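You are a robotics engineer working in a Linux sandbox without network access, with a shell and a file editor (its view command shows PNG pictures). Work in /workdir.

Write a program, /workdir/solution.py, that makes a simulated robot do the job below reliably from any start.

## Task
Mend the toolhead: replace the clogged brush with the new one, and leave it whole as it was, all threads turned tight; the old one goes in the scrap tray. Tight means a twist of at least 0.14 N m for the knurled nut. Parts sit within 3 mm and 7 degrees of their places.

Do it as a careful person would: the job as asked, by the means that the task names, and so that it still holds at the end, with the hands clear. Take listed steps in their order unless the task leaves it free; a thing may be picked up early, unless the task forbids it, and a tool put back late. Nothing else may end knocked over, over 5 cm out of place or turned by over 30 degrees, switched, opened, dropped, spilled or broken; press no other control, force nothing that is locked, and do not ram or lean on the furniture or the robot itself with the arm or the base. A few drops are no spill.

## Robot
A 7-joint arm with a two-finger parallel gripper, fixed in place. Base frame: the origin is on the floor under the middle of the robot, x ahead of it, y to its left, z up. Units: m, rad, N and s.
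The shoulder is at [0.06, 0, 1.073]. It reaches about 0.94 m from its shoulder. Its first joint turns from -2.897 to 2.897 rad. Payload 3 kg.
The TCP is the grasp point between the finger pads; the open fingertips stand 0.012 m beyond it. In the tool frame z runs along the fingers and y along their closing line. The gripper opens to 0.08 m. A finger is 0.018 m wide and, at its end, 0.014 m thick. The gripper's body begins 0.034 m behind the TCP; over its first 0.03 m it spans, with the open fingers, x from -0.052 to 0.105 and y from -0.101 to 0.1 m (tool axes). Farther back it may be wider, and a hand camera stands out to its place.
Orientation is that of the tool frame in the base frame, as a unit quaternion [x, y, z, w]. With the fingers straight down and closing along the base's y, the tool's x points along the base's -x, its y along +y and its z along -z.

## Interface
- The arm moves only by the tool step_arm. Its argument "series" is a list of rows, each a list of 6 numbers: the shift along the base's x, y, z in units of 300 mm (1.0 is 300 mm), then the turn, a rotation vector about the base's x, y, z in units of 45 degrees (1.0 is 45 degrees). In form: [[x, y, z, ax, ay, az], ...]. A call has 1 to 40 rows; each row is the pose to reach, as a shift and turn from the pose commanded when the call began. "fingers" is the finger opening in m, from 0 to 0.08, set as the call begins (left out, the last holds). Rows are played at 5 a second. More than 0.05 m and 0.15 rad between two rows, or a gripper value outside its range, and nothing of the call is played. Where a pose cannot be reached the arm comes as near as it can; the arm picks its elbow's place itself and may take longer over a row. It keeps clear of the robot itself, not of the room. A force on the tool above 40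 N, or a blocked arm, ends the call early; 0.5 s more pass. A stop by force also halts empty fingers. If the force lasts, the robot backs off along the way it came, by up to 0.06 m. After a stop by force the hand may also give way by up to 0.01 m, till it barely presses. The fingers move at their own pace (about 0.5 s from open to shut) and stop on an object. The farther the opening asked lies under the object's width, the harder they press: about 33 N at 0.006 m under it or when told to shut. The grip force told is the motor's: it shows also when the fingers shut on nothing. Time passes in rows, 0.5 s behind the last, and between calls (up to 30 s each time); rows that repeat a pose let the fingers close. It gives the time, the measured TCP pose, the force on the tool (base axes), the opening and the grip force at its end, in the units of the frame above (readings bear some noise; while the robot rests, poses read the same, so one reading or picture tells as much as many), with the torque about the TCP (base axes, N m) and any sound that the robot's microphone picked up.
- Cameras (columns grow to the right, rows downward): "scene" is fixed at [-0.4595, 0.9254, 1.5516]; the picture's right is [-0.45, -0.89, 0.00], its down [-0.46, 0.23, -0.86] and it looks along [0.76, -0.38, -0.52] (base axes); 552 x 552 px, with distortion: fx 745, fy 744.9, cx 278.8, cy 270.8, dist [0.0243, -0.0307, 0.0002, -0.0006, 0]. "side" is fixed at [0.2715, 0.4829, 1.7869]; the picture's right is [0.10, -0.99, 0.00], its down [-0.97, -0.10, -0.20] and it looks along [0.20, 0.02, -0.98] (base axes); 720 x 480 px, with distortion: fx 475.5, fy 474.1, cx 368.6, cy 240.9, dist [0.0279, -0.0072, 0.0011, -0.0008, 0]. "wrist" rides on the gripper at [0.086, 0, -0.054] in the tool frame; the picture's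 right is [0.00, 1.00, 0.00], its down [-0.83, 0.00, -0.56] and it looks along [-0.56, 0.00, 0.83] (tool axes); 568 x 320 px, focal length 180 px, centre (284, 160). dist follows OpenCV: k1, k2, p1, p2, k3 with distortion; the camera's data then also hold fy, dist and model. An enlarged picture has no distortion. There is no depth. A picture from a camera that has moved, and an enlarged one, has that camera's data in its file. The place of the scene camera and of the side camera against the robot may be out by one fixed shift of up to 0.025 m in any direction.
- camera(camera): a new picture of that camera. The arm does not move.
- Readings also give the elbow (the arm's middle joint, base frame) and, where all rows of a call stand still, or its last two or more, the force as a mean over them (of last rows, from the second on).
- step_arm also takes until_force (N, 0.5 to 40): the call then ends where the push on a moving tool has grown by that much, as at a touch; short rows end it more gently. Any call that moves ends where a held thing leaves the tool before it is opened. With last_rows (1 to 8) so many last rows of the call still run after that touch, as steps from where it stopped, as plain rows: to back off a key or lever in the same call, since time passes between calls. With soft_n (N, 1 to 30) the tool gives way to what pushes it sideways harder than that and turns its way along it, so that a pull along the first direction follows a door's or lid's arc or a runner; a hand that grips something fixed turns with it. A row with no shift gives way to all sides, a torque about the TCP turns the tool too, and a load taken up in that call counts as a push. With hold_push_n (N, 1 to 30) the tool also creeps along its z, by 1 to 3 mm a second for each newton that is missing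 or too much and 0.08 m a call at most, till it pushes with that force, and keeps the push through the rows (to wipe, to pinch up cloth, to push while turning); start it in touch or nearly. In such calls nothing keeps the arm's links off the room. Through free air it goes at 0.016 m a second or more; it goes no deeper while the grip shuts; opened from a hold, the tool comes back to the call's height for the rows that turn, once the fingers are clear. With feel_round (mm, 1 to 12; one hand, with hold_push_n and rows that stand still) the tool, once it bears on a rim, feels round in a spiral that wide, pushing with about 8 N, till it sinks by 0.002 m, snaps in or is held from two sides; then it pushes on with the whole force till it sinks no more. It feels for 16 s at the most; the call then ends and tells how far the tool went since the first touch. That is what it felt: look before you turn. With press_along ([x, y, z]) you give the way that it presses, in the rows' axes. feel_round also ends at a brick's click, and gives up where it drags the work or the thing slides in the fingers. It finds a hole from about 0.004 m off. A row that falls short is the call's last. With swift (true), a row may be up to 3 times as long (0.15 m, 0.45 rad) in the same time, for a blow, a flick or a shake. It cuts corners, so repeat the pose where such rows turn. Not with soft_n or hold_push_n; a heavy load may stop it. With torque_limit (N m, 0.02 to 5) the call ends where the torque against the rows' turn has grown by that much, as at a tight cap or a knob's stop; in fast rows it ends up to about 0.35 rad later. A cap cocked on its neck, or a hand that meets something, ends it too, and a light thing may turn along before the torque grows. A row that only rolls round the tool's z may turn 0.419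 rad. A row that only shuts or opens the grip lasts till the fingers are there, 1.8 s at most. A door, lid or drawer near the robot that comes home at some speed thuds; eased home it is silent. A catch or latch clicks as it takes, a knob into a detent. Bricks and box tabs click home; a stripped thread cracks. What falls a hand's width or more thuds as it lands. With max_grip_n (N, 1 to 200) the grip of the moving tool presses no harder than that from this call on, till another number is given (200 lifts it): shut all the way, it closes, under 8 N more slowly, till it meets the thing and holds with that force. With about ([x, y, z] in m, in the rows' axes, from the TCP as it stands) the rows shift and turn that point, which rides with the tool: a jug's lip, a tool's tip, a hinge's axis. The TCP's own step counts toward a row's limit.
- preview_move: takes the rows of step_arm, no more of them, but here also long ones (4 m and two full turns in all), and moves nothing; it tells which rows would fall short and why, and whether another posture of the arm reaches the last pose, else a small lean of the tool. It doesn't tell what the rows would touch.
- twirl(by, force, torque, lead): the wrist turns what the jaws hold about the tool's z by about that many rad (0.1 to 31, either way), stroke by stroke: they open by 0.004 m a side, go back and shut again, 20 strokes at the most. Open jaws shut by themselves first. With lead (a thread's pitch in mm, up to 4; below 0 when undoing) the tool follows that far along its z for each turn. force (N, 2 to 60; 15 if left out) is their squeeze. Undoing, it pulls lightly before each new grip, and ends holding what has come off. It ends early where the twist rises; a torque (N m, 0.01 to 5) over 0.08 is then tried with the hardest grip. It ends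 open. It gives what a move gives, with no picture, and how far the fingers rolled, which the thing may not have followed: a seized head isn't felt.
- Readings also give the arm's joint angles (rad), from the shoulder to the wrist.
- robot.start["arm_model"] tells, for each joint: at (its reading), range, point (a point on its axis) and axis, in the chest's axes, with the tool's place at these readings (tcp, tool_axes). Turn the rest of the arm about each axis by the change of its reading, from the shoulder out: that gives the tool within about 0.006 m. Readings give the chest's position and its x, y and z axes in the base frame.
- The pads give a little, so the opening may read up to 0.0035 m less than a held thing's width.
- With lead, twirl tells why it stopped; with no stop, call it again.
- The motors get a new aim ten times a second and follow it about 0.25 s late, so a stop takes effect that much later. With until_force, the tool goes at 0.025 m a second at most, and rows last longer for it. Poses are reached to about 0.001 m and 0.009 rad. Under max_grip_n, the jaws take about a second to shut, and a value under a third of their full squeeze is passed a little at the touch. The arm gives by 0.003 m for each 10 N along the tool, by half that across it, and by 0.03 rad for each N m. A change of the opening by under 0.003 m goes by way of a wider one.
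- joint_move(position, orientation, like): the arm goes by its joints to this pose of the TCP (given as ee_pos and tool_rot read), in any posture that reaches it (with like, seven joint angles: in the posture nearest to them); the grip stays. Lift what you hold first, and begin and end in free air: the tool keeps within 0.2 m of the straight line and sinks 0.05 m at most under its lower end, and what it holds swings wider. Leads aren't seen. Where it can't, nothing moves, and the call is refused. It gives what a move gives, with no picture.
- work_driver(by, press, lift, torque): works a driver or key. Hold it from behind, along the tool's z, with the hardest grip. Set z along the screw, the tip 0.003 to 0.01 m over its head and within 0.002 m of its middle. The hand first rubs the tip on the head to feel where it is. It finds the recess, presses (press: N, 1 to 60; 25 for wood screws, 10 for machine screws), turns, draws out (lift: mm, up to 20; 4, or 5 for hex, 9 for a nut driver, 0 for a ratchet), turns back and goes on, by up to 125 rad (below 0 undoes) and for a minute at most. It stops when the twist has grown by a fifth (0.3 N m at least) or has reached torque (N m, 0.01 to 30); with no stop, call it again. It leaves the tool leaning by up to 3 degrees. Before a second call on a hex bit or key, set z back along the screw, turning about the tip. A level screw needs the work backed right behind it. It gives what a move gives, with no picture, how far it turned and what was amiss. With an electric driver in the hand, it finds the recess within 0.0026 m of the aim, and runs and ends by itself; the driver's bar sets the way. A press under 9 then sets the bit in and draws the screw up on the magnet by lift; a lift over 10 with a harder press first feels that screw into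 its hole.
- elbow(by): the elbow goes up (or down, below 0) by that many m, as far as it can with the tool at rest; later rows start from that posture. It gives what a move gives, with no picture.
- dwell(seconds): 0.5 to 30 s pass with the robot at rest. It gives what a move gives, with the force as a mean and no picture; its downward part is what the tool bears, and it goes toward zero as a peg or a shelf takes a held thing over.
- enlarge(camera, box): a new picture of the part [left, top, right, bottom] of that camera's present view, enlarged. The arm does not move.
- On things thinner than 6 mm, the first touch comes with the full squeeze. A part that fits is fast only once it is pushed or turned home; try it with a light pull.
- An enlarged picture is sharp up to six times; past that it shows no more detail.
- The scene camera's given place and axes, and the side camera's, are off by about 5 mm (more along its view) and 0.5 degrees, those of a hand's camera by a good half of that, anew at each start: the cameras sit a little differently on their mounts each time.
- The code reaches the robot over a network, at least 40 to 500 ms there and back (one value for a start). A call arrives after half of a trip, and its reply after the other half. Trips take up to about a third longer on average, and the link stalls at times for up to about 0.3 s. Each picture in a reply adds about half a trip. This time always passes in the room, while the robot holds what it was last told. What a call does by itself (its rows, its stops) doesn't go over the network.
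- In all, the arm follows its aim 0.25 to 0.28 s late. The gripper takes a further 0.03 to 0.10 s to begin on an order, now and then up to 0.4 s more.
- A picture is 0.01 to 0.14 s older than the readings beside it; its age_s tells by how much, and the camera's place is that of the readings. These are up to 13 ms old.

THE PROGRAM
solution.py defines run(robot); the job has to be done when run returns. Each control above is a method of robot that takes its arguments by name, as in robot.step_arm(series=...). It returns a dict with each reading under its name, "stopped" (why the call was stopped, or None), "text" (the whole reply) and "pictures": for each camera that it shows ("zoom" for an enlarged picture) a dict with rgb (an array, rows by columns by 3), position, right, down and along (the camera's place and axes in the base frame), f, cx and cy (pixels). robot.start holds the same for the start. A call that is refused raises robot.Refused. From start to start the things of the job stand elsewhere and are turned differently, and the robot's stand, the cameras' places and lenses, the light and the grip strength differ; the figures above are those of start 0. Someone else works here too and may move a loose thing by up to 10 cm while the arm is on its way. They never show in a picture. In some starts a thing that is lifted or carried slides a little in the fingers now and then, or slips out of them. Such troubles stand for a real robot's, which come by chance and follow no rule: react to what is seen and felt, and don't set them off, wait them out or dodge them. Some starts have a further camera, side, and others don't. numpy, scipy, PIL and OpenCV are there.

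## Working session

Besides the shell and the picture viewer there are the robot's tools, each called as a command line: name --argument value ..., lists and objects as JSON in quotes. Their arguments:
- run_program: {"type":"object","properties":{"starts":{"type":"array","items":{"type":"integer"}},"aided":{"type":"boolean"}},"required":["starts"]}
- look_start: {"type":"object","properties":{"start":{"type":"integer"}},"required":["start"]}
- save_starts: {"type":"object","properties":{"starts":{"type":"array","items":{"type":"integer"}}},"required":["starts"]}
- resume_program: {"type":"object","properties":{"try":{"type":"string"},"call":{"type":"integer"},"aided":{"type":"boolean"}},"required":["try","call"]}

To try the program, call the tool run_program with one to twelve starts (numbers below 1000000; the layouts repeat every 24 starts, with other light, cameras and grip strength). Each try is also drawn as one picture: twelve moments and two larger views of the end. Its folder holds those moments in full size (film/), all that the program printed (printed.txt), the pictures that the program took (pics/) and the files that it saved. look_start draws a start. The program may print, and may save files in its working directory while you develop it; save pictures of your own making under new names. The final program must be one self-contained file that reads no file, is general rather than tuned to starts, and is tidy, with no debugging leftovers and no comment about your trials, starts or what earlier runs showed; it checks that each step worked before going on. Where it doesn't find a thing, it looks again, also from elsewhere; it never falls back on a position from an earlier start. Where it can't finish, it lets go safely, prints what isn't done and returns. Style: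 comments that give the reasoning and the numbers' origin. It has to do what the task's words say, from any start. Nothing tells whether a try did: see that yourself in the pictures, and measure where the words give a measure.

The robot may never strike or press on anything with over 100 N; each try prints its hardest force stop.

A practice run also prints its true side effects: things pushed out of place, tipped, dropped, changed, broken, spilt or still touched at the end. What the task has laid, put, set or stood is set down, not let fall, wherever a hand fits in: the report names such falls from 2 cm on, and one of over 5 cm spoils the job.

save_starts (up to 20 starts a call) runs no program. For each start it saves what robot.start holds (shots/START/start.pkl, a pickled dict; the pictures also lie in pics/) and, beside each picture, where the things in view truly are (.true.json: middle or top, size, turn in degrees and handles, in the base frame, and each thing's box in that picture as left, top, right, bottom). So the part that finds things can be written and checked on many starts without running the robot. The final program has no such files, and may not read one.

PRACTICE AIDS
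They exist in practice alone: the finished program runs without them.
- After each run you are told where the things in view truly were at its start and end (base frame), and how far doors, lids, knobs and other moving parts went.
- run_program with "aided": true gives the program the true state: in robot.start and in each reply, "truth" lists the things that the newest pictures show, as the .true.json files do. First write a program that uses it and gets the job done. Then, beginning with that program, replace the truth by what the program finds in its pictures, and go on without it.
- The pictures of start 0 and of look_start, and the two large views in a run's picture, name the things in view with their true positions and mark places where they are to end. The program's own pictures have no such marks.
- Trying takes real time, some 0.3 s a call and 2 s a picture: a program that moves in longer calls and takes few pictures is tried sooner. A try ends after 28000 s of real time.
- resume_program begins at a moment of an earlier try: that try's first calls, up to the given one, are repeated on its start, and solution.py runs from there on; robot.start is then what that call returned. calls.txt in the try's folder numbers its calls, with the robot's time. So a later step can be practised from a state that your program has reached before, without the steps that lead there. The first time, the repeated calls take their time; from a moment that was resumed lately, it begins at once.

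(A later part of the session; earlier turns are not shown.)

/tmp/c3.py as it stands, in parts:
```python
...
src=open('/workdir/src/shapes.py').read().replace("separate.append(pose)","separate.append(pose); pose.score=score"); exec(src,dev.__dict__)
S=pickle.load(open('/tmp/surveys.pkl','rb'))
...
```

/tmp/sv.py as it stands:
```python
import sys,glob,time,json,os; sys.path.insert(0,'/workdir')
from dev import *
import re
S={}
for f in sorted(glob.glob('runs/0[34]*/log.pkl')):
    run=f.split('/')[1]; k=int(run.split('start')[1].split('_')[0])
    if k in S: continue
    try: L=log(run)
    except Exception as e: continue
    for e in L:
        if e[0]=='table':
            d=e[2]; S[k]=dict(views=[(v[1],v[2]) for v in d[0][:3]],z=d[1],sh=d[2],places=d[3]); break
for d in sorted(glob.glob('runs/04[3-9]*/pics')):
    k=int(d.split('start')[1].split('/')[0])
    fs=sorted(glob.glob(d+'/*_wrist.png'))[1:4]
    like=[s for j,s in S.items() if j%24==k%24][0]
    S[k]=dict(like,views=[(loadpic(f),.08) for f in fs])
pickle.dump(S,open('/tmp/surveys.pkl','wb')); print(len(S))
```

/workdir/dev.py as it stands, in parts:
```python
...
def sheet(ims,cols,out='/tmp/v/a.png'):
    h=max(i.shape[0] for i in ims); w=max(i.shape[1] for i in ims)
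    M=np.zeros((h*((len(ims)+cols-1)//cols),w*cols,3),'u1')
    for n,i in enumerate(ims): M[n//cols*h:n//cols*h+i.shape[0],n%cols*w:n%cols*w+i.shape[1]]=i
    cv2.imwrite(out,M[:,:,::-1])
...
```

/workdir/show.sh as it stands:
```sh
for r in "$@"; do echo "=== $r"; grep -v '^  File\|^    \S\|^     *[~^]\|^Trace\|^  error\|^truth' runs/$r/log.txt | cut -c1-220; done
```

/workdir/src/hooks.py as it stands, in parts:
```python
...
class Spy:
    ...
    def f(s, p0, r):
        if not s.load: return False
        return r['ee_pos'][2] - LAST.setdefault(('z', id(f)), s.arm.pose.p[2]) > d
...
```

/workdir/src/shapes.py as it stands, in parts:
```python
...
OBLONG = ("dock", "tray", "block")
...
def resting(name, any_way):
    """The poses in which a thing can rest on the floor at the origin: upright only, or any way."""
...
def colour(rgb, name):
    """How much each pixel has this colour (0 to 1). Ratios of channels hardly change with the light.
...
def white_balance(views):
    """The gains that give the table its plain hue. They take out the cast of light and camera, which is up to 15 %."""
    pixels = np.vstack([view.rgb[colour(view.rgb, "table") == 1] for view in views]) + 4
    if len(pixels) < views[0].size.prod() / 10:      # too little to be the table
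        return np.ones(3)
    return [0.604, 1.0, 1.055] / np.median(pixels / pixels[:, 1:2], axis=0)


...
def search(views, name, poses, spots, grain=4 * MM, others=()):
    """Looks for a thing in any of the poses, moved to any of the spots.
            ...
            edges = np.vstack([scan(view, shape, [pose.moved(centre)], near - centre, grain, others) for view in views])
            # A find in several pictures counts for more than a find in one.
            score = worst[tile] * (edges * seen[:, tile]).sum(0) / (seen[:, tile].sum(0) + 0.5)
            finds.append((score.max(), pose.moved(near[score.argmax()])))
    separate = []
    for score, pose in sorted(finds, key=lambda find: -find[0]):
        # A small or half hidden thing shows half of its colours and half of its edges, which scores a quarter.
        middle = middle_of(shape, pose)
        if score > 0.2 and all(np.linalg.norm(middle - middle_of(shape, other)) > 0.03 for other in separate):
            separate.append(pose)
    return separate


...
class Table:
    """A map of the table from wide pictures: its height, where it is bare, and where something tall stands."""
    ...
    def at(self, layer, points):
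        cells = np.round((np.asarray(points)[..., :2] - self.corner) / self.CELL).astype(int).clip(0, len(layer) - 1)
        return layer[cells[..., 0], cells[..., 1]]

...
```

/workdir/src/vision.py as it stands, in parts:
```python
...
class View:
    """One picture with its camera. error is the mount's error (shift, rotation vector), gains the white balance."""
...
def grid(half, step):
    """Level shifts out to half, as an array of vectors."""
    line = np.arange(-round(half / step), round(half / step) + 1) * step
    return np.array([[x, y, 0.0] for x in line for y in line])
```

run_program --starts '[217,218,227,228,229,230,231,232,233,234,235,236]'

```text
start 217: the program ran to its end; ended at 786 s after 395 calls; force stops 0; side effects: none; picture: runs/044_start217/film.png
truly, at the start (base frame, m): new brush middle [0.297, 0.768, 0.806], turned -56.0 degrees; knurled nut middle [0.474, 0.615, 0.834], turned -45.0 degrees; storage cap middle [0.474, 0.615, 0.849], turned -45.0 degrees; clogged brush middle [0.474, 0.615, 0.832], turned -45.0 degrees; scrap tray top [0.695, 0.425, 0.744], turned -37.0 degrees; toolhead body middle [0.474, 0.615, 0.783], turned -45.0 degrees; scrap tray middle [0.695, 0.425, 0.755], turned -37.0 degrees
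truly, at the end (base frame, m): new brush middle [0.474, 0.616, 0.832], turned 176.0 degrees; knurled nut middle [0.474, 0.615, 0.834], turned -5.0 degrees; storage cap middle [0.474, 0.615, 0.849], turned -75.0 degrees; clogged brush middle [0.694, 0.43, 0.752], turned 59.0 degrees; scrap tray top [0.696, 0.425, 0.744], turned -37.0 degrees; scrap tray middle [0.696, 0.425, 0.755], turned -37.0 degrees; toolhead body middle [0.474, 0.615, 0.783], turned -44.0 degrees
END | The toolhead is mended, and the old brush is in the tray.

start 218: the program ran to its end; ended at 812 s after 411 calls; force stops 0; side effects: none; picture: runs/044_start218/film.png
truly, at the start (base frame, m): new brush middle [0.406, 0.696, 0.806], turned -13.0 degrees; knurled nut middle [0.438, 0.509, 0.834], turned -45.0 degrees; storage cap middle [0.438, 0.509, 0.849], turned -45.0 degrees; clogged brush middle [0.438, 0.509, 0.832], turned -45.0 degrees; scrap tray top [0.559, 0.382, 0.744], turned -18.0 degrees; scrap tray middle [0.559, 0.382, 0.755], turned -18.0 degrees; toolhead body middle [0.438, 0.509, 0.783], turned -45.0 degrees
truly, at the end (base frame, m): new brush middle [0.439, 0.51, 0.832], turned -11.0 degrees; knurled nut middle [0.439, 0.509, 0.834], turned -24.0 degrees; storage cap middle [0.439, 0.509, 0.849], turned -65.0 degrees; clogged brush middle [0.555, 0.381, 0.752], turned 108.0 degrees; scrap tray top [0.559, 0.38, 0.744], turned -18.0 degrees; scrap tray middle [0.559, 0.38, 0.755], turned -18.0 degrees; toolhead body middle [0.439, 0.509, 0.783], turned -45.0 degrees; brush block middle [0.372, 0.705, 0.766], turned -13.0 degrees
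END | The toolhead is mended, and the old brush is in the tray.

start 227: the program ran to its end; ended at 1078 s after 459 calls; force stops 0; side effects: none; picture: runs/044_start227/film.png
truly, at the start (base frame, m): new brush middle [0.449, 0.602, 0.806], turned -64.0 degrees; knurled nut middle [0.544, 0.544, 0.834], turned -45.0 degrees; storage cap middle [0.544, 0.544, 0.849], turned -45.0 degrees; clogged brush middle [0.544, 0.544, 0.832], turned -45.0 degrees; scrap tray top [0.793, 0.338, 0.744], turned -32.0 degrees; toolhead body middle [0.544, 0.544, 0.783], turned -45.0 degrees; brush block middle [0.434, 0.634, 0.766], turned -64.0 degrees
truly, at the end (base frame, m): new brush middle [0.543, 0.545, 0.832], turned -56.0 degrees; knurled nut middle [0.544, 0.544, 0.834], turned -42.0 degrees; storage cap middle [0.544, 0.544, 0.849], turned -54.0 degrees; clogged brush middle [0.792, 0.345, 0.752], turned 64.0 degrees; scrap tray top [0.793, 0.338, 0.744], turned -32.0 degrees; scrap tray middle [0.793, 0.338, 0.755], turned -32.0 degrees; toolhead body middle [0.544, 0.544, 0.783], turned -45.0 degrees
END | Trouble: the dock could not be measured | Trouble: not found on the table: dock | The toolhead is mended, and the old brush is in the tray.

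start 228: the program ran to its end; ended at 805 s after 436 calls; force stops 0; side effects: none; picture: runs/044_start228/film.png
truly, at the start (base frame, m): new brush middle [0.415, 0.628, 0.806], turned -60.0 degrees; knurled nut middle [0.474, 0.544, 0.834], turned -45.0 degrees; storage cap middle [0.474, 0.544, 0.849], turned -45.0 degrees; clogged brush middle [0.474, 0.544, 0.832], turned -45.0 degrees; scrap tray top [0.703, 0.399, 0.744], turned -11.0 degrees
truly, at the end (base frame, m): new brush middle [0.473, 0.545, 0.832], turned -57.0 degrees; knurled nut middle [0.473, 0.544, 0.834], turned -7.0 degrees; storage cap middle [0.473, 0.544, 0.849], turned -75.0 degrees; clogged brush middle [0.7, 0.401, 0.752], turned 68.0 degrees; scrap tray top [0.703, 0.4, 0.744], turned -11.0 degrees; scrap tray middle [0.703, 0.4, 0.755], turned -11.0 degrees; toolhead body middle [0.473, 0.544, 0.783], turned -45.0 degrees; brush block middle [0.398, 0.659, 0.766], turned -60.0 degrees; leaflet middle [0.711, 0.785, 0.873], turned -62.0 degrees
END | The toolhead is mended, and the old brush is in the tray.

start 229: the program ran to its end; ended at 843 s after 407 calls; force stops 0; side effects: none; picture: runs/044_start229/film.png
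truly, at the start (base frame, m): new brush middle [0.487, 0.795, 0.806], turned -34.0 degrees; knurled nut middle [0.58, 0.58, 0.834], turned -45.0 degrees; storage cap middle [0.58, 0.58, 0.849], turned -45.0 degrees; clogged brush middle [0.58, 0.58, 0.832], turned -45.0 degrees; scrap tray top [0.682, 0.419, 0.744], turned -79.0 degrees; scrap tray middle [0.682, 0.419, 0.755], turned -79.0 degrees
truly, at the end (base frame, m): new brush middle [0.58, 0.579, 0.832], turned -33.0 degrees; knurled nut middle [0.58, 0.58, 0.834], turned -12.0 degrees; storage cap middle [0.58, 0.58, 0.849], turned -34.0 degrees; clogged brush middle [0.667, 0.419, 0.752], turned -162.0 degrees; scrap tray top [0.683, 0.42, 0.744], turned -79.0 degrees; scrap tray middle [0.683, 0.42, 0.755], turned -79.0 degrees; toolhead body middle [0.58, 0.58, 0.783], turned -45.0 degrees
END | The toolhead is mended, and the old brush is in the tray.

start 230: the program ran to its end; ended at 929 s after 405 calls; force stops 0; side effects: none; picture: runs/044_start230/film.png
truly, at the start (base frame, m): new brush middle [0.438, 0.748, 0.806], turned -25.0 degrees; knurled nut middle [0.544, 0.615, 0.834], turned -45.0 degrees; storage cap middle [0.544, 0.615, 0.849], turned -45.0 degrees; clogged brush middle [0.544, 0.615, 0.832], turned -45.0 degrees; scrap tray top [0.641, 0.417, 0.744], turned -32.0 degrees
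truly, at the end (base frame, m): new brush middle [0.544, 0.615, 0.832], turned -30.0 degrees; knurled nut middle [0.545, 0.615, 0.834], turned 43.0 degrees; storage cap middle [0.545, 0.615, 0.849], turned -35.0 degrees; clogged brush middle [0.634, 0.417, 0.752], turned 103.0 degrees; scrap tray top [0.642, 0.417, 0.744], turned -32.0 degrees; scrap tray middle [0.642, 0.417, 0.755], turned -32.0 degrees; toolhead body middle [0.545, 0.615, 0.783], turned -44.0 degrees
END | The toolhead is mended, and the old brush is in the tray.

start 231: the program ran to its end; ended at 846 s after 430 calls; force stops 0; side effects: none; picture: runs/044_start231/film.png
truly, at the start (base frame, m): new brush middle [0.64, 0.248, 0.806], turned -113.0 degrees; knurled nut middle [0.72, 0.05, 0.834], turned -90.0 degrees; storage cap middle [0.72, 0.05, 0.849], turned -90.0 degrees; clogged brush middle [0.72, 0.05, 0.832], turned -90.0 degrees; scrap tray top [0.687, -0.279, 0.744], turned -112.0 degrees
truly, at the end (base frame, m): new brush middle [0.721, 0.051, 0.832], turned -116.0 degrees; knurled nut middle [0.72, 0.051, 0.834], turned -47.0 degrees; storage cap middle [0.72, 0.051, 0.849], turned -107.0 degrees; clogged brush middle [0.685, -0.282, 0.752], turned 172.0 degrees; scrap tray top [0.688, -0.279, 0.744], turned -112.0 degrees; scrap tray middle [0.688, -0.279, 0.755], turned -112.0 degrees; toolhead body middle [0.72, 0.051, 0.783], turned -90.0 degrees
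END | The toolhead is mended, and the old brush is in the tray.

start 232: the program ran to its end; ended at 1353 s after 332 calls; force stops 0; side effects: none; picture: runs/044_start232/film.png
truly, at the start (base frame, m): new brush middle [0.216, 0.773, 0.806], turned -56.0 degrees; knurled nut middle [0.403, 0.615, 0.834], turned -45.0 degrees; storage cap middle [0.403, 0.615, 0.849], turned -45.0 degrees; clogged brush middle [0.403, 0.615, 0.832], turned -45.0 degrees; scrap tray top [0.629, 0.474, 0.744], turned -38.0 degrees
truly, at the end (base frame, m): new brush middle [0.216, 0.773, 0.806], turned -56.0 degrees; knurled nut middle [0.403, 0.615, 0.834], turned -45.0 degrees; storage cap middle [0.403, 0.615, 0.849], turned -45.0 degrees; clogged brush middle [0.403, 0.615, 0.832], turned -45.0 degrees; scrap tray top [0.629, 0.474, 0.744], turned -38.0 degrees
END | Trouble: a pose is out of reach | Trouble: a pose is out of reach | Trouble: a pose is out of reach | Trouble: a pose is out of reach | Trouble: a pose is out of reach | Trouble: a pose is out of reach | Trouble: a pose is out of reach | Trouble: a pose is out of reach | Trouble: a pose is out of reach | Trouble: a pose is out of reach | Trouble: a pose is out of reach | Trouble: a pose is out of reach | Trouble: a pose is out of reach | Trouble: a pose is out of reach | Trouble: a pose is out of reach | Stopping: too many tries | Not done: all of the job

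start 233: the program ran to its end; ended at 788 s after 406 calls; force stops 0; side effects: none; picture: runs/044_start233/film.png
truly, at the start (base frame, m): new brush middle [0.39, 0.667, 0.806], turned -60.0 degrees; knurled nut middle [0.438, 0.58, 0.834], turned -45.0 degrees; storage cap middle [0.438, 0.58, 0.849], turned -45.0 degrees; clogged brush middle [0.438, 0.58, 0.832], turned -45.0 degrees; scrap tray top [0.685, 0.407, 0.744], turned -80.0 degrees; scrap tray middle [0.685, 0.407, 0.755], turned -80.0 degrees
truly, at the end (base frame, m): new brush middle [0.438, 0.58, 0.832], turned -58.0 degrees; knurled nut middle [0.438, 0.58, 0.834], turned -4.0 degrees; storage cap middle [0.438, 0.58, 0.849], turned -75.0 degrees; clogged brush middle [0.683, 0.412, 0.752], turned 44.0 degrees; scrap tray top [0.684, 0.408, 0.744], turned -79.0 degrees; scrap tray middle [0.684, 0.408, 0.755], turned -79.0 degrees; toolhead body middle [0.438, 0.58, 0.783], turned -44.0 degrees; leaflet middle [0.695, 0.775, 0.873], turned -36.0 degrees
END | The toolhead is mended, and the old brush is in the tray.

start 234: the program ran to its end; ended at 806 s after 461 calls; force stops 0; side effects: none; picture: runs/044_start234/film.png
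truly, at the start (base frame, m): new brush middle [0.282, 0.663, 0.806], turned -7.0 degrees; knurled nut middle [0.474, 0.544, 0.834], turned -45.0 degrees; storage cap middle [0.474, 0.544, 0.849], turned -45.0 degrees; clogged brush middle [0.474, 0.544, 0.832], turned -45.0 degrees; scrap tray top [0.736, 0.365, 0.744], turned -63.0 degrees; toolhead body middle [0.474, 0.544, 0.783], turned -45.0 degrees
truly, at the end (base frame, m): new brush middle [0.474, 0.544, 0.832], turned -7.0 degrees; knurled nut middle [0.474, 0.545, 0.834], turned -37.0 degrees; storage cap middle [0.474, 0.545, 0.849], turned -37.0 degrees; clogged brush middle [0.736, 0.369, 0.752], turned 53.0 degrees; scrap tray top [0.737, 0.365, 0.744], turned -63.0 degrees; scrap tray middle [0.737, 0.365, 0.755], turned -63.0 degrees; toolhead body middle [0.474, 0.545, 0.783], turned -45.0 degrees
END | Trouble: the cap clung to a finger | The toolhead is mended, and the old brush is in the tray.

start 235: the program ran to its end; ended at 1038 s after 508 calls; force stops 0; side effects: none; picture: runs/044_start235/film.png
truly, at the start (base frame, m): new brush middle [0.314, 0.57, 0.806], turned -43.0 degrees; knurled nut middle [0.438, 0.509, 0.834], turned -45.0 degrees; storage cap middle [0.438, 0.509, 0.849], turned -45.0 degrees; clogged brush middle [0.438, 0.509, 0.832], turned -45.0 degrees; scrap tray top [0.713, 0.325, 0.744], turned -30.0 degrees; toolhead body middle [0.438, 0.509, 0.783], turned -45.0 degrees
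truly, at the end (base frame, m): new brush middle [0.438, 0.511, 0.832], turned -49.0 degrees; knurled nut middle [0.438, 0.51, 0.834], turned -24.0 degrees; storage cap middle [0.438, 0.51, 0.849], turned -55.0 degrees; clogged brush middle [0.718, 0.326, 0.752], turned 26.0 degrees; scrap tray top [0.716, 0.328, 0.744], turned -29.0 degrees; scrap tray middle [0.716, 0.328, 0.755], turned -29.0 degrees; toolhead body middle [0.438, 0.51, 0.783], turned -45.0 degrees
END | Trouble: a part slipped from the fingers | Trouble: the old brush is not where it was put | The toolhead is mended, and the old brush is in the tray.

start 236: the program ran to its end; ended at 849 s after 424 calls; force stops 0; side effects: none; picture: runs/044_start236/film.png
truly, at the start (base frame, m): new brush middle [0.106, 0.726, 0.806], turned -82.0 degrees; knurled nut middle [0.191, 0.615, 0.834], turned -45.0 degrees; storage cap middle [0.191, 0.615, 0.849], turned -45.0 degrees; clogged brush middle [0.191, 0.615, 0.832], turned -45.0 degrees; scrap tray top [0.488, 0.514, 0.744], turned -15.0 degrees; scrap tray middle [0.488, 0.514, 0.755], turned -15.0 degrees; toolhead body middle [0.191, 0.615, 0.783], turned -45.0 degrees
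truly, at the end (base frame, m): new brush middle [0.191, 0.614, 0.832], turned -88.0 degrees; knurled nut middle [0.191, 0.615, 0.834], turned -11.0 degrees; storage cap middle [0.191, 0.615, 0.849], turned -76.0 degrees; clogged brush middle [0.484, 0.519, 0.752], turned 87.0 degrees; scrap tray top [0.487, 0.516, 0.744], turned -15.0 degrees; scrap tray middle [0.487, 0.516, 0.755], turned -15.0 degrees; toolhead body middle [0.191, 0.615, 0.783], turned -44.0 degrees
END | The toolhead is mended, and the old brush is in the tray.
```

```bash
cd /workdir; bash show.sh 044_start232 | head -24;  bash show.sh 044_start227 | head -20; grep -h "calibrate fit" runs/044*/log.txt | tr '\n' ' '
```

```text
=== 044_start232
key 232 []
== look_round call 0 t 0 real 0 cpu 1 
  table z 0.743 views 3 islands 7962 top 32730
  table z 0.733 views 7 islands 11800 top 34719
   #20 step_arm p=[-0.2132, 0.375, 1.1249] w=0.0797/0.1 F=[0.7, 0.2, 0.0]  {'out of reach, approached as far as the arm can': "row 33 (row 33: the arm would meet the robot's body; short by 0.011 m and 0.017 rad)"}
Trouble: a pose is out of reach
   #22 elbow [0.0692, 0.0572, 1.3941] [-0.148, 0.192, 2.339, 2.046, 0.035, 1.478, 0.613] None
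   #22 elbow p=[-0.2129, 0.375, 1.1249] w=0.0797/0.1 F=[-0.2, 0.5, -1.5]  {'out of reach, approached as far as the arm can': 'row 1'}
== look_round call 22 t 94 real 245 cpu 62 
  table z 0.743 views 3 islands 7958 top 32724
  table z 0.733 views 7 islands 11820 top 34659
   #42 step_arm p=[-0.2147, 0.3764, 1.1232] w=0.0797/0.1 F=[-0.3, 0.3, -0.1]  {'out of reach, approached as far as the arm can': "row 33 (row 33: the arm would meet the robot's body; short by 0.01 m and 0.017 rad)"}
Trouble: a pose is out of reach
   #44 elbow [0.0724, 0.0634, 1.3957] [-0.103, 0.194, 2.299, 2.044, 0.028, 1.471, 0.627] None
   #44 elbow p=[-0.2143, 0.3761, 1.1233] w=0.0797/0.1 F=[-0.7, 0.3, -0.5]  {'out of reach, approached as far as the arm can': 'row 1'}
== look_round call 44 t 185 real 390 cpu 121 
  table z 0.733 views 3 islands 8173 top 33877
  table z 0.733 views 7 islands 11765 top 34634
   #64 step_arm p=[-0.2074, 0.3711, 1.1231] w=0.0797/0.0 F=[-0.1, -1.4, -0.4]  {'out of reach, approached as far as the arm can': "row 33 (row 33: the arm would meet the robot's body; short by 0.018 m and 0.017 rad)"}
Trouble: a pose is out of reach
   #66 elbow [0.079, 0.0566, 1.3918] [-0.197, 0.206, 2.382, 2.068, 0.037, 1.473, 0.621] None
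   #66 elbow p=[-0.2075, 0.3712, 1.123] w=0.0797/0.1 F=[0.1, 0.0, 0.6]  {'out of reach, approached as far as the arm can': 'row 1'}
== look_round call 66 t 276 real 501 cpu 180 
=== 044_start227
key 227 []
== look_round call 0 t 0 real 0 cpu 1 
  table z 0.753 views 3 islands 6877 top 33998
  calibrate fit 0.99
Trouble: the dock could not be measured
   #22 elbow [0.1971, 0.1003, 1.3519] [0.403, 0.309, 0.508, 1.63, -0.211, 0.949, -2.974] None
   #22 elbow p=[0.5261, 0.5217, 1.1338] w=0.0799/0.1 F=[0.6, -0.3, -0.2]  {'out of reach, approached as far as the arm can': 'row 1'}
== look_round call 22 t 59 real 146 cpu 22 
  table z 0.743 views 3 islands 6980 top 34713
  table z 0.753 views 7 islands 9993 top 34582
  table z 0.743 views 11 islands 13056 top 36334
Trouble: not found on the table: dock
   #48 elbow [0.0212, 0.125, 1.3716] [1.283, 0.229, 1.093, 1.761, 0.017, 1.485, 0.782] None
   #48 elbow p=[-0.327, 0.3903, 1.1237] w=0.0799/0.0 F=[0.1, -0.2, 0.0]  {'out of reach, approached as far as the arm can': 'row 1'}
== look_round call 48 t 184 real 409 cpu 139 
  table z 0.743 views 3 islands 7254 top 34730
  calibrate fit 0.99
== cap_off call 68 t 237 real 473 cpu 158 
  #71 glance moved=True {}
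  calibrate fit 1.00   calibrate fit 0.90   calibrate fit 0.99   calibrate fit 0.99   calibrate fit 0.99   calibrate fit 0.99   calibrate fit 0.99   calibrate fit 0.88   calibrate fit 0.99   calibrate fit 0.97   calibrate fit 0.96   calibrate fit 1.00 
```

```bash
cd /workdir && bash show.sh 044_start234 | grep -B14 -A22 "^Trouble"; bash show.sh 044_start235 | grep -B8 -A14 "^Trouble"
```

```text
== take cap call 361 t 682 real 1111 cpu 62 
  #364 at [0.7799 0.1807 0.817 ] yaw -1 (rel -15) tilt 0 slack 0.059
  #365 measure cap ok sup 0.74  d=[ 0.4 -0.1  0. ] 
  #377 shut ['cap'] w 0.0425 [-0.0001 -0.      0.0787] [-0.  0. -1.]
== cap_on call 385 t 717 real 1149 cpu 64 
  #387 at [0.4733 0.5451 0.8717] yaw -2 (rel -55) tilt -0 slack 0.119
  #388 held cap sup 0.54 dfoot=[ -2.2  -1.5 -12. ] swing 0.004 side 0.011 
   #402 step_arm p=[0.473, 0.5458, 0.8948] w=0.0420/38.6 F=[0.0, 0.1, 1.1] stopped in row 1: TOUCH 
   #403 step_arm p=[0.4729, 0.5457, 0.8948] w=0.0420/39.2 F=[0.5, -0.2, 1.3] stopped in row 1: TOUCH 
  #403 lowered cap off [-0.3 -0.5  2.7]
   #404 step_arm p=[0.4734, 0.5456, 0.8939] w=0.0420/38.3 F=[0.7, -0.6, 1.2] stopped in row 5: TOUCH {'heard': 'snap'}
   #407 dwell p=[0.4729, 0.5461, 0.9034] w=0.0420/38.8 F=[0.54, -0.44, -2.36]  
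   #411 step_arm p=[0.4731, 0.5463, 0.9347] w=0.0683/0.0 F=[-0.2, -0.2, -0.9]  {'heard': 'pop'}
  #412 measure cap NO sup 0.19  d=[2.3 4.3 0. ] 
Trouble: the cap clung to a finger
   #416 dwell p=[0.4721, 0.5468, 0.9436] w=0.0421/39.2 F=[0.26, -0.17, -0.51]  
   #420 elbow [0.2025, 0.1606, 1.3192] [0.757, 0.468, 0.204, 1.557, -0.101, 1.126, 1.021] None
   #420 elbow p=[0.472, 0.5462, 1.0212] w=0.0421/38.5 F=[-0.2, 0.1, -1.5]  {'out of reach, approached as far as the arm can': 'row 1'}
== cap_on call 420 t 763 real 1242 cpu 68 
  #423 at [0.4725 0.5456 0.8921] yaw 38 (rel -15) tilt -0 slack 0.119
  #424 held cap sup 0.66 dfoot=[-1.   0.9 -0.1] swing 0.010 side 0.002 
   #444 step_arm p=[0.4734, 0.5454, 0.901] w=0.0421/38.9 F=[-0.4, -0.2, -1.0] stopped in row 1: TOUCH 
   #445 step_arm p=[0.4728, 0.5442, 0.8947] w=0.0421/38.9 F=[0.5, -0.7, 0.1] stopped in row 1: TOUCH 
   #446 step_arm p=[0.473, 0.5446, 0.8947] w=0.0421/39.0 F=[-0.1, 0.8, 0.4] stopped in row 1: TOUCH 
  #446 lowered cap off [ 0.4 -0.2  2.7]
   #447 step_arm p=[0.473, 0.5447, 0.8937] w=0.0421/38.7 F=[-0.5, -0.3, 0.9] stopped in row 5: TOUCH {'heard': 'snap'}
   #450 dwell p=[0.4735, 0.5451, 0.9033] w=0.0421/38.7 F=[1.7, -1.66, -2.04]  
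  #455 measure cap ok sup 0.76  d=[0.1 0.4 0. ] 
== last_look call 455 t 798 real 1305 cpu 70 
  #458 measure tray ok sup 0.90  d=[-1.1  0.8  0. ] 
  #459 measure old brush ok sup 0.88  d=[-1.7  0.2  0. ] 
== end call 459 t 803 real 1310 cpu 70 
The toolhead is mended, and the old brush is in the tray.
real 1311.2650175094604
  #190 measure buffer ok sup 0.84 [0.88 0.86] d=[ 1.4 -0.2 -0. ] 
== take old brush call 190 t 417 real 739 cpu 42 
  #193 at [0.4391 0.5096 0.8606] yaw 108 (rel 55) tilt -45 slack 0.228
  #194 measure old brush ok sup 0.88  d=[ 0.9 -1.2  0. ] 
  #208 shut ['old brush'] w 0.0070 [ 0.0633 -0.      0.0633] [-0.7   0.   -0.71]
== into_tray call 215 t 454 real 773 cpu 44 
  #216 held old brush sup 0.79 dfoot=[-0.4  0.2  0.1] swing 0.001 side 0.002 
   #217 step_arm p=[0.5786, 0.4179, 1.0135] w=0.0000/25.6 F=[0.0, 0.5, 0.8] stopped in row 13: the held thing left the tool {'heard': 'thud'}
Trouble: a part slipped from the fingers
   #218 dwell p=[0.5782, 0.4188, 1.014] w=0.0000/25.9 F=[-0.03, 0.16, -0.05]  
   #220 elbow [0.2372, 0.1066, 1.3265] [0.401, 0.436, 0.365, 1.648, -0.314, 1.112, -1.381] None
   #220 elbow p=[0.5782, 0.4188, 1.014] w=0.0319/0.0 F=[-0.7, 0.1, 0.2]  {'out of reach, approached as far as the arm can': 'row 1'}
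== find old brush call 220 t 464 real 783 cpu 46 lost ['old brush']
  #225 on_posts old brush []
  #225 on_floor old brush r=0.200 [([0.468, 0.399, 0.75], '')]
  #231 on_floor old brush r=0.018 [([0.468, 0.399, 0.75], '')]
  #231 locate old brush ok sup 0.78  d=[-169.3   95.1 -206.2] 
== take old brush call 231 t 492 real 813 cpu 55 
     best cost 1.9 [0.4717 0.3867 0.7541 0.9166 0.    ]
     best cost 1.4 [0.4717 0.3867 0.756  4.0582 0.25  ]
     best cost 1.2 [ 0.4717  0.3867  0.756   0.9166 -0.25  ]
     best cost 1.5 [0.4717 0.3867 0.757  4.0582 0.5   ]
     best cost 29.7 [ 0.4717  0.3867  0.757  -0.425   0.8   ]
--
== into_tray call 258 t 538 real 853 cpu 58 
  #259 held old brush sup 0.30 dfoot=[-0.6 -0.4  0.4] swing -0.004 side -0.787 
  #262 at [0.721  0.3154 0.7656] yaw 71 (rel 46) tilt 2 slack 0.057
  #263 measure tray ok sup 0.75  d=[1.8 0.9 0. ] 
  #264 held old brush sup 0.27 dfoot=[-0.1  0.3 -1.1] swing 0.016 side -0.787 
   #271 step_arm p=[0.7304, 0.2942, 0.774] w=0.0164/33.8 F=[-0.9, -0.2, 1.7] stopped in row 1: TOUCH 
   #272 step_arm p=[0.7304, 0.2944, 0.774] w=0.0164/32.7 F=[0.3, 0.4, 0.9] stopped in row 1: TOUCH 
  #275 measure old brush NO sup 0.16  d=[ 6.6 -8.7 -0. ] 
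Trouble: the old brush is not where it was put
   #280 elbow [0.3347, 0.1365, 1.1829] [0.438, 0.977, 0.087, 0.873, -0.316, 1.573, -0.7] None
   #280 elbow p=[0.7306, 0.2935, 0.9382] w=0.0472/0.1 F=[0.7, 0.0, 0.2]  {'out of reach, approached as far as the arm can': 'row 1'}
== find old brush call 280 t 577 real 898 cpu 64 lost ['old brush']
  #282 glance moved=True {}
  #284 on_posts old brush []
  #284 on_floor old brush r=0.200 [([0.735, 0.297, 0.761], ''), ([0.685, 0.282, 0.757], '')]
  #289 on_floor old brush r=0.018 [([0.731, 0.295, 0.761], '')]
  #289 locate old brush ok sup 0.79  d=[ 64.8 -31.3 -14.4] 
== take old brush call 289 t 604 real 931 cpu 75 
     best cost 29.0 [ 0.7269  0.2824  0.7685 -0.9846  0.    ]
     best cost 29.0 [ 0.7269  0.2824  0.7685 -0.9846  0.25  ]
     best cost 29.0 [ 0.7269  0.2824  0.7685 -0.9846 -0.25  ]
     best cost 29.1 [ 0.7269  0.2824  0.7685 -0.9846  0.5   ]
     best cost 29.1 [0.7269 0.2824 0.7685 2.157  0.8   ]
```

```bash
cd /workdir && python /tmp/sv.py; cat > /tmp/c5.py <<'E'
import sys; sys.path.insert(0,'/tmp')
from c3 import *
exec(src.replace("if score > 0.2 and","if score > 0.08 and"),dev.__dict__)
k=int(sys.argv[1]); s=S[k]
for wb in (0,1):
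    vs=[View(p,o,np.zeros(6),1) for p,o in s['views']]
    g=dev.white_balance(vs) if wb else 1
    for v in vs: v.rgb*=g
    t=dev.Table(vs,s['sh']); print(g,t.z)
    for n in OBLONG:
        p=s['places'][n][1]
        F=dev.search(vs,n,resting(n,False),[*p[:2],t.z]+grid(.05,.005),t.CELL)
        print(' ',n,t.at(t.islands,p),[((f.p-p).round(3),round(f.score,2)) for f in F])
ims=[]
for v in vs:
    ims+= [np.clip(v.rgb,0,255).astype('u1')]+[np.repeat((colour(v.rgb,c)*255).astype('u1')[...,None],3,2) for c in sys.argv[2:]]
sheet(ims,len(sys.argv)-1)
E
python /tmp/c5.py 232 pale wood
```

```text
124
1 0.7330000000000001
  dock True [(array([ 0.005,  0.005, -0.008]), np.float64(0.43))]
  tray True [(array([ 0.01 ,  0.005, -0.008]), np.float64(0.74)), (array([-0.03 ,  0.015, -0.008]), np.float64(0.27)), (array([ 0.035, -0.015, -0.008]), np.float64(0.27)), (array([ 0.02 , -0.045, -0.008]), np.float64(0.15)), (array([-0.01 ,  0.045, -0.008]), np.float64(0.14))]
  block True [(array([-0.005,  0.   , -0.008]), np.float64(0.14)), (array([-0.01 , -0.035, -0.008]), np.float64(0.12))]
[0.975 1.    1.055] 0.7330000000000001
  dock True [(array([ 0.005,  0.005, -0.008]), np.float64(0.43)), (array([ 0.005,  0.045, -0.008]), np.float64(0.09))]
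  tray True [(array([ 0.01 ,  0.005, -0.008]), np.float64(0.74)), (array([-0.03 ,  0.015, -0.008]), np.float64(0.27)), (array([ 0.035, -0.015, -0.008]), np.float64(0.27)), (array([ 0.02 , -0.045, -0.008]), np.float64(0.14)), (array([-0.01 ,  0.045, -0.008]), np.float64(0.14))]
  block True [(array([-0.005,  0.   , -0.008]), np.float64(0.13)), (array([-0.015, -0.035, -0.008]), np.float64(0.11))]
```

View /tmp/v/a.png

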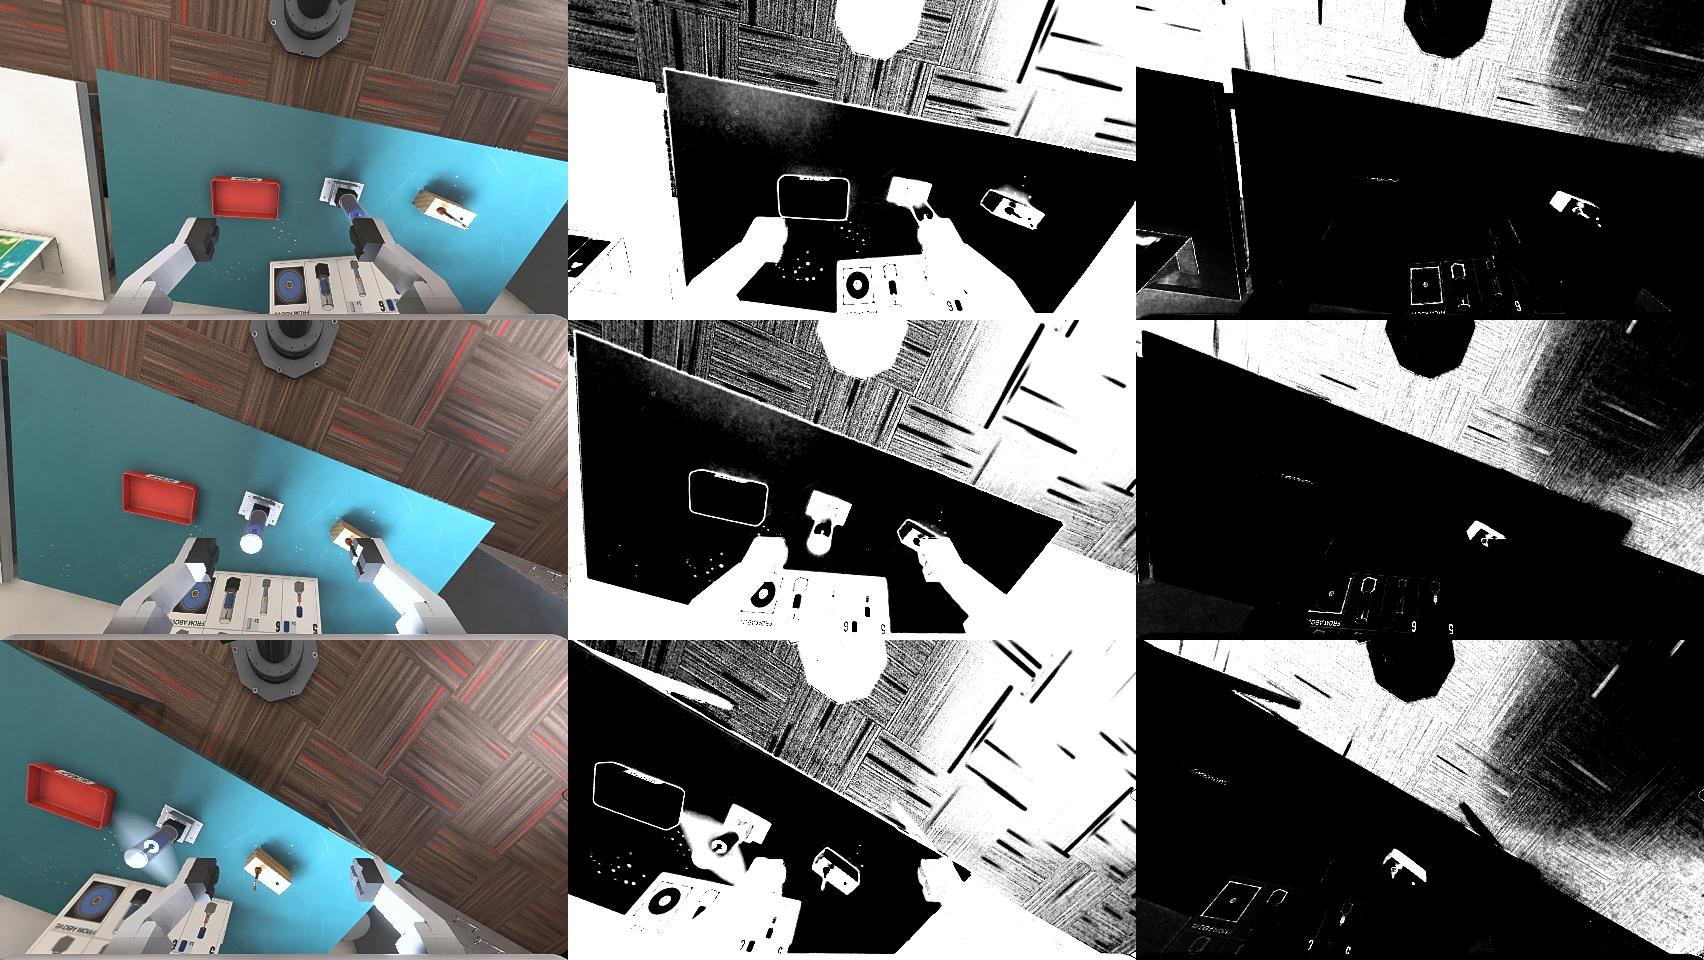

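save_starts --starts '[1000,1001,1002,1003,1004,1005,1006,1007,1008,1009,1010,1011,1012,1013,1014,1015,1016,1017,1018,1019]'

```text
shots/1000: start.pkl, pics/000_scene.true.json, pics/000_wrist.true.json, pics/000_side.true.json
shots/1001: start.pkl, pics/000_scene.true.json, pics/000_wrist.true.json, pics/000_side.true.json
shots/1002: start.pkl, pics/000_scene.true.json, pics/000_wrist.true.json, pics/000_side.true.json
shots/1003: start.pkl, pics/000_scene.true.json, pics/000_wrist.true.json, pics/000_side.true.json
shots/1004: start.pkl, pics/000_scene.true.json, pics/000_wrist.true.json, pics/000_side.true.json
shots/1005: start.pkl, pics/000_scene.true.json, pics/000_wrist.true.json, pics/000_side.true.json
shots/1006: start.pkl, pics/000_scene.true.json, pics/000_wrist.true.json, pics/000_side.true.json
shots/1007: start.pkl, pics/000_scene.true.json, pics/000_wrist.true.json, pics/000_side.true.json
shots/1008: start.pkl, pics/000_scene.true.json, pics/000_wrist.true.json, pics/000_side.true.json
shots/1009: start.pkl, pics/000_scene.true.json, pics/000_wrist.true.json, pics/000_side.true.json
shots/1010: start.pkl, pics/000_scene.true.json, pics/000_wrist.true.json, pics/000_side.true.json
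shots/1011: start.pkl, pics/000_scene.true.json, pics/000_wrist.true.json, pics/000_side.true.json
shots/1012: start.pkl, pics/000_scene.true.json, pics/000_wrist.true.json, pics/000_side.true.json
shots/1013: start.pkl, pics/000_scene.true.json, pics/000_wrist.true.json, pics/000_side.true.json
shots/1014: start.pkl, pics/000_scene.true.json, pics/000_wrist.true.json, pics/000_side.true.json
shots/1015: start.pkl, pics/000_scene.true.json, pics/000_wrist.true.json, pics/000_side.true.json
shots/1016: start.pkl, pics/000_scene.true.json, pics/000_wrist.true.json, pics/000_side.true.json
shots/1017: start.pkl, pics/000_scene.true.json, pics/000_wrist.true.json, pics/000_side.true.json
shots/1018: start.pkl, pics/000_scene.true.json, pics/000_wrist.true.json, pics/000_side.true.json
shots/1019: start.pkl, pics/000_scene.true.json, pics/000_wrist.true.json, pics/000_side.true.json
```

```bash
cd /workdir; ls shots/1000 shots/1000/pics; du -sh shots/1000; df -h . | tail -1
```

```text
shots/1000:
pics
start.pkl

shots/1000/pics:
000_scene.json
000_scene.png
000_scene.true.json
000_side.json
000_side.png
000_side.true.json
000_wrist.json
000_wrist.png
000_wrist.true.json
3.6M	shots/1000
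/dev/vda        252G  8.3G   73G  11% /
```

save_starts --starts '[1020,1021,1022,1023,1024,1025,1026,1027,1028,1029,1030,1031,1032,1033,1034,1035,1036,1037,1038,1039]'

```text
shots/1020: start.pkl, pics/000_scene.true.json, pics/000_wrist.true.json, pics/000_side.true.json
shots/1021: start.pkl, pics/000_scene.true.json, pics/000_wrist.true.json, pics/000_side.true.json
shots/1022: start.pkl, pics/000_scene.true.json, pics/000_wrist.true.json, pics/000_side.true.json
shots/1023: start.pkl, pics/000_scene.true.json, pics/000_wrist.true.json, pics/000_side.true.json
shots/1024: start.pkl, pics/000_scene.true.json, pics/000_wrist.true.json, pics/000_side.true.json
shots/1025: start.pkl, pics/000_scene.true.json, pics/000_wrist.true.json, pics/000_side.true.json
shots/1026: start.pkl, pics/000_scene.true.json, pics/000_wrist.true.json, pics/000_side.true.json
shots/1027: start.pkl, pics/000_scene.true.json, pics/000_wrist.true.json, pics/000_side.true.json
shots/1028: start.pkl, pics/000_scene.true.json, pics/000_wrist.true.json, pics/000_side.true.json
shots/1029: start.pkl, pics/000_scene.true.json, pics/000_wrist.true.json, pics/000_side.true.json
shots/1030: start.pkl, pics/000_scene.true.json, pics/000_wrist.true.json, pics/000_side.true.json
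shots/1031: start.pkl, pics/000_scene.true.json, pics/000_wrist.true.json, pics/000_side.true.json
shots/1032: start.pkl, pics/000_scene.true.json, pics/000_wrist.true.json, pics/000_side.true.json
shots/1033: start.pkl, pics/000_scene.true.json, pics/000_wrist.true.json, pics/000_side.true.json
shots/1034: start.pkl, pics/000_scene.true.json, pics/000_wrist.true.json, pics/000_side.true.json
shots/1035: start.pkl, pics/000_scene.true.json, pics/000_wrist.true.json, pics/000_side.true.json
shots/1036: start.pkl, pics/000_scene.true.json, pics/000_wrist.true.json, pics/000_side.true.json
shots/1037: start.pkl, pics/000_scene.true.json, pics/000_wrist.true.json, pics/000_side.true.json
shots/1038: start.pkl, pics/000_scene.true.json, pics/000_wrist.true.json, pics/000_side.true.json
shots/1039: start.pkl, pics/000_scene.true.json, pics/000_wrist.true.json, pics/000_side.true.json
```

save_starts --starts '[1040,1041,1042,1043,1044,1045,1046,1047,1048,1049,1050,1051,1052,1053,1054,1055,1056,1057,1058,1059]'

```text
shots/1040: start.pkl, pics/000_scene.true.json, pics/000_wrist.true.json, pics/000_side.true.json
shots/1041: start.pkl, pics/000_scene.true.json, pics/000_wrist.true.json, pics/000_side.true.json
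shots/1042: start.pkl, pics/000_scene.true.json, pics/000_wrist.true.json, pics/000_side.true.json
shots/1043: start.pkl, pics/000_scene.true.json, pics/000_wrist.true.json, pics/000_side.true.json
shots/1044: start.pkl, pics/000_scene.true.json, pics/000_wrist.true.json, pics/000_side.true.json
shots/1045: start.pkl, pics/000_scene.true.json, pics/000_wrist.true.json, pics/000_side.true.json
shots/1046: start.pkl, pics/000_scene.true.json, pics/000_wrist.true.json, pics/000_side.true.json
shots/1047: start.pkl, pics/000_scene.true.json, pics/000_wrist.true.json, pics/000_side.true.json
shots/1048: start.pkl, pics/000_scene.true.json, pics/000_wrist.true.json, pics/000_side.true.json
shots/1049: start.pkl, pics/000_scene.true.json, pics/000_wrist.true.json, pics/000_side.true.json
shots/1050: start.pkl, pics/000_scene.true.json, pics/000_wrist.true.json, pics/000_side.true.json
shots/1051: start.pkl, pics/000_scene.true.json, pics/000_wrist.true.json, pics/000_side.true.json
shots/1052: start.pkl, pics/000_scene.true.json, pics/000_wrist.true.json, pics/000_side.true.json
shots/1053: start.pkl, pics/000_scene.true.json, pics/000_wrist.true.json, pics/000_side.true.json
shots/1054: start.pkl, pics/000_scene.true.json, pics/000_wrist.true.json, pics/000_side.true.json
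shots/1055: start.pkl, pics/000_scene.true.json, pics/000_wrist.true.json, pics/000_side.true.json
shots/1056: start.pkl, pics/000_scene.true.json, pics/000_wrist.true.json, pics/000_side.true.json
shots/1057: start.pkl, pics/000_scene.true.json, pics/000_wrist.true.json, pics/000_side.true.json
shots/1058: start.pkl, pics/000_scene.true.json, pics/000_wrist.true.json, pics/000_side.true.json
shots/1059: start.pkl, pics/000_scene.true.json, pics/000_wrist.true.json, pics/000_side.true.json
```

save_starts --starts '[1060,1061,1062,1063,1064,1065,1066,1067,1068,1069,1070,1071,1072,1073,1074,1075,1076,1077,1078,1079]'

```text
shots/1060: start.pkl, pics/000_scene.true.json, pics/000_wrist.true.json, pics/000_side.true.json
shots/1061: start.pkl, pics/000_scene.true.json, pics/000_wrist.true.json, pics/000_side.true.json
shots/1062: start.pkl, pics/000_scene.true.json, pics/000_wrist.true.json, pics/000_side.true.json
shots/1063: start.pkl, pics/000_scene.true.json, pics/000_wrist.true.json, pics/000_side.true.json
shots/1064: start.pkl, pics/000_scene.true.json, pics/000_wrist.true.json, pics/000_side.true.json
shots/1065: start.pkl, pics/000_scene.true.json, pics/000_wrist.true.json, pics/000_side.true.json
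shots/1066: start.pkl, pics/000_scene.true.json, pics/000_wrist.true.json, pics/000_side.true.json
shots/1067: start.pkl, pics/000_scene.true.json, pics/000_wrist.true.json, pics/000_side.true.json
shots/1068: start.pkl, pics/000_scene.true.json, pics/000_wrist.true.json, pics/000_side.true.json
shots/1069: start.pkl, pics/000_scene.true.json, pics/000_wrist.true.json, pics/000_side.true.json
shots/1070: start.pkl, pics/000_scene.true.json, pics/000_wrist.true.json, pics/000_side.true.json
shots/1071: start.pkl, pics/000_scene.true.json, pics/000_wrist.true.json, pics/000_side.true.json
shots/1072: start.pkl, pics/000_scene.true.json, pics/000_wrist.true.json, pics/000_side.true.json
shots/1073: start.pkl, pics/000_scene.true.json, pics/000_wrist.true.json, pics/000_side.true.json
shots/1074: start.pkl, pics/000_scene.true.json, pics/000_wrist.true.json, pics/000_side.true.json
shots/1075: start.pkl, pics/000_scene.true.json, pics/000_wrist.true.json, pics/000_side.true.json
shots/1076: start.pkl, pics/000_scene.true.json, pics/000_wrist.true.json, pics/000_side.true.json
shots/1077: start.pkl, pics/000_scene.true.json, pics/000_wrist.true.json, pics/000_side.true.json
shots/1078: start.pkl, pics/000_scene.true.json, pics/000_wrist.true.json, pics/000_side.true.json
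shots/1079: start.pkl, pics/000_scene.true.json, pics/000_wrist.true.json, pics/000_side.true.json
```

save_starts --starts '[1080,1081,1082,1083,1084,1085,1086,1087,1088,1089,1090,1091,1092,1093,1094,1095,1096,1097,1098,1099]'

```text
shots/1080: start.pkl, pics/000_scene.true.json, pics/000_wrist.true.json, pics/000_side.true.json
shots/1081: start.pkl, pics/000_scene.true.json, pics/000_wrist.true.json, pics/000_side.true.json
shots/1082: start.pkl, pics/000_scene.true.json, pics/000_wrist.true.json, pics/000_side.true.json
shots/1083: start.pkl, pics/000_scene.true.json, pics/000_wrist.true.json, pics/000_side.true.json
shots/1084: start.pkl, pics/000_scene.true.json, pics/000_wrist.true.json, pics/000_side.true.json
shots/1085: start.pkl, pics/000_scene.true.json, pics/000_wrist.true.json, pics/000_side.true.json
shots/1086: start.pkl, pics/000_scene.true.json, pics/000_wrist.true.json, pics/000_side.true.json
shots/1087: start.pkl, pics/000_scene.true.json, pics/000_wrist.true.json, pics/000_side.true.json
shots/1088: start.pkl, pics/000_scene.true.json, pics/000_wrist.true.json, pics/000_side.true.json
shots/1089: start.pkl, pics/000_scene.true.json, pics/000_wrist.true.json, pics/000_side.true.json
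shots/1090: start.pkl, pics/000_scene.true.json, pics/000_wrist.true.json, pics/000_side.true.json
shots/1091: start.pkl, pics/000_scene.true.json, pics/000_wrist.true.json, pics/000_side.true.json
shots/1092: start.pkl, pics/000_scene.true.json, pics/000_wrist.true.json, pics/000_side.true.json
shots/1093: start.pkl, pics/000_scene.true.json, pics/000_wrist.true.json, pics/000_side.true.json
shots/1094: start.pkl, pics/000_scene.true.json, pics/000_wrist.true.json, pics/000_side.true.json
shots/1095: start.pkl, pics/000_scene.true.json, pics/000_wrist.true.json, pics/000_side.true.json
shots/1096: start.pkl, pics/000_scene.true.json, pics/000_wrist.true.json, pics/000_side.true.json
shots/1097: start.pkl, pics/000_scene.true.json, pics/000_wrist.true.json, pics/000_side.true.json
shots/1098: start.pkl, pics/000_scene.true.json, pics/000_wrist.true.json, pics/000_side.true.json
shots/1099: start.pkl, pics/000_scene.true.json, pics/000_wrist.true.json, pics/000_side.true.json
```

save_starts --starts '[1100,1101,1102,1103,1104,1105,1106,1107,1108,1109,1110,1111,1112,1113,1114,1115,1116,1117,1118,1119]'

```text
shots/1100: start.pkl, pics/000_scene.true.json, pics/000_wrist.true.json, pics/000_side.true.json
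shots/1101: start.pkl, pics/000_scene.true.json, pics/000_wrist.true.json, pics/000_side.true.json
shots/1102: start.pkl, pics/000_scene.true.json, pics/000_wrist.true.json, pics/000_side.true.json
shots/1103: start.pkl, pics/000_scene.true.json, pics/000_wrist.true.json, pics/000_side.true.json
shots/1104: start.pkl, pics/000_scene.true.json, pics/000_wrist.true.json, pics/000_side.true.json
shots/1105: start.pkl, pics/000_scene.true.json, pics/000_wrist.true.json, pics/000_side.true.json
shots/1106: start.pkl, pics/000_scene.true.json, pics/000_wrist.true.json, pics/000_side.true.json
shots/1107: start.pkl, pics/000_scene.true.json, pics/000_wrist.true.json, pics/000_side.true.json
shots/1108: start.pkl, pics/000_scene.true.json, pics/000_wrist.true.json, pics/000_side.true.json
shots/1109: start.pkl, pics/000_scene.true.json, pics/000_wrist.true.json, pics/000_side.true.json
shots/1110: start.pkl, pics/000_scene.true.json, pics/000_wrist.true.json, pics/000_side.true.json
shots/1111: start.pkl, pics/000_scene.true.json, pics/000_wrist.true.json, pics/000_side.true.json
shots/1112: start.pkl, pics/000_scene.true.json, pics/000_wrist.true.json, pics/000_side.true.json
shots/1113: start.pkl, pics/000_scene.true.json, pics/000_wrist.true.json, pics/000_side.true.json
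shots/1114: start.pkl, pics/000_scene.true.json, pics/000_wrist.true.json, pics/000_side.true.json
shots/1115: start.pkl, pics/000_scene.true.json, pics/000_wrist.true.json, pics/000_side.true.json
shots/1116: start.pkl, pics/000_scene.true.json, pics/000_wrist.true.json, pics/000_side.true.json
shots/1117: start.pkl, pics/000_scene.true.json, pics/000_wrist.true.json, pics/000_side.true.json
shots/1118: start.pkl, pics/000_scene.true.json, pics/000_wrist.true.json, pics/000_side.true.json
shots/1119: start.pkl, pics/000_scene.true.json, pics/000_wrist.true.json, pics/000_side.true.json
```

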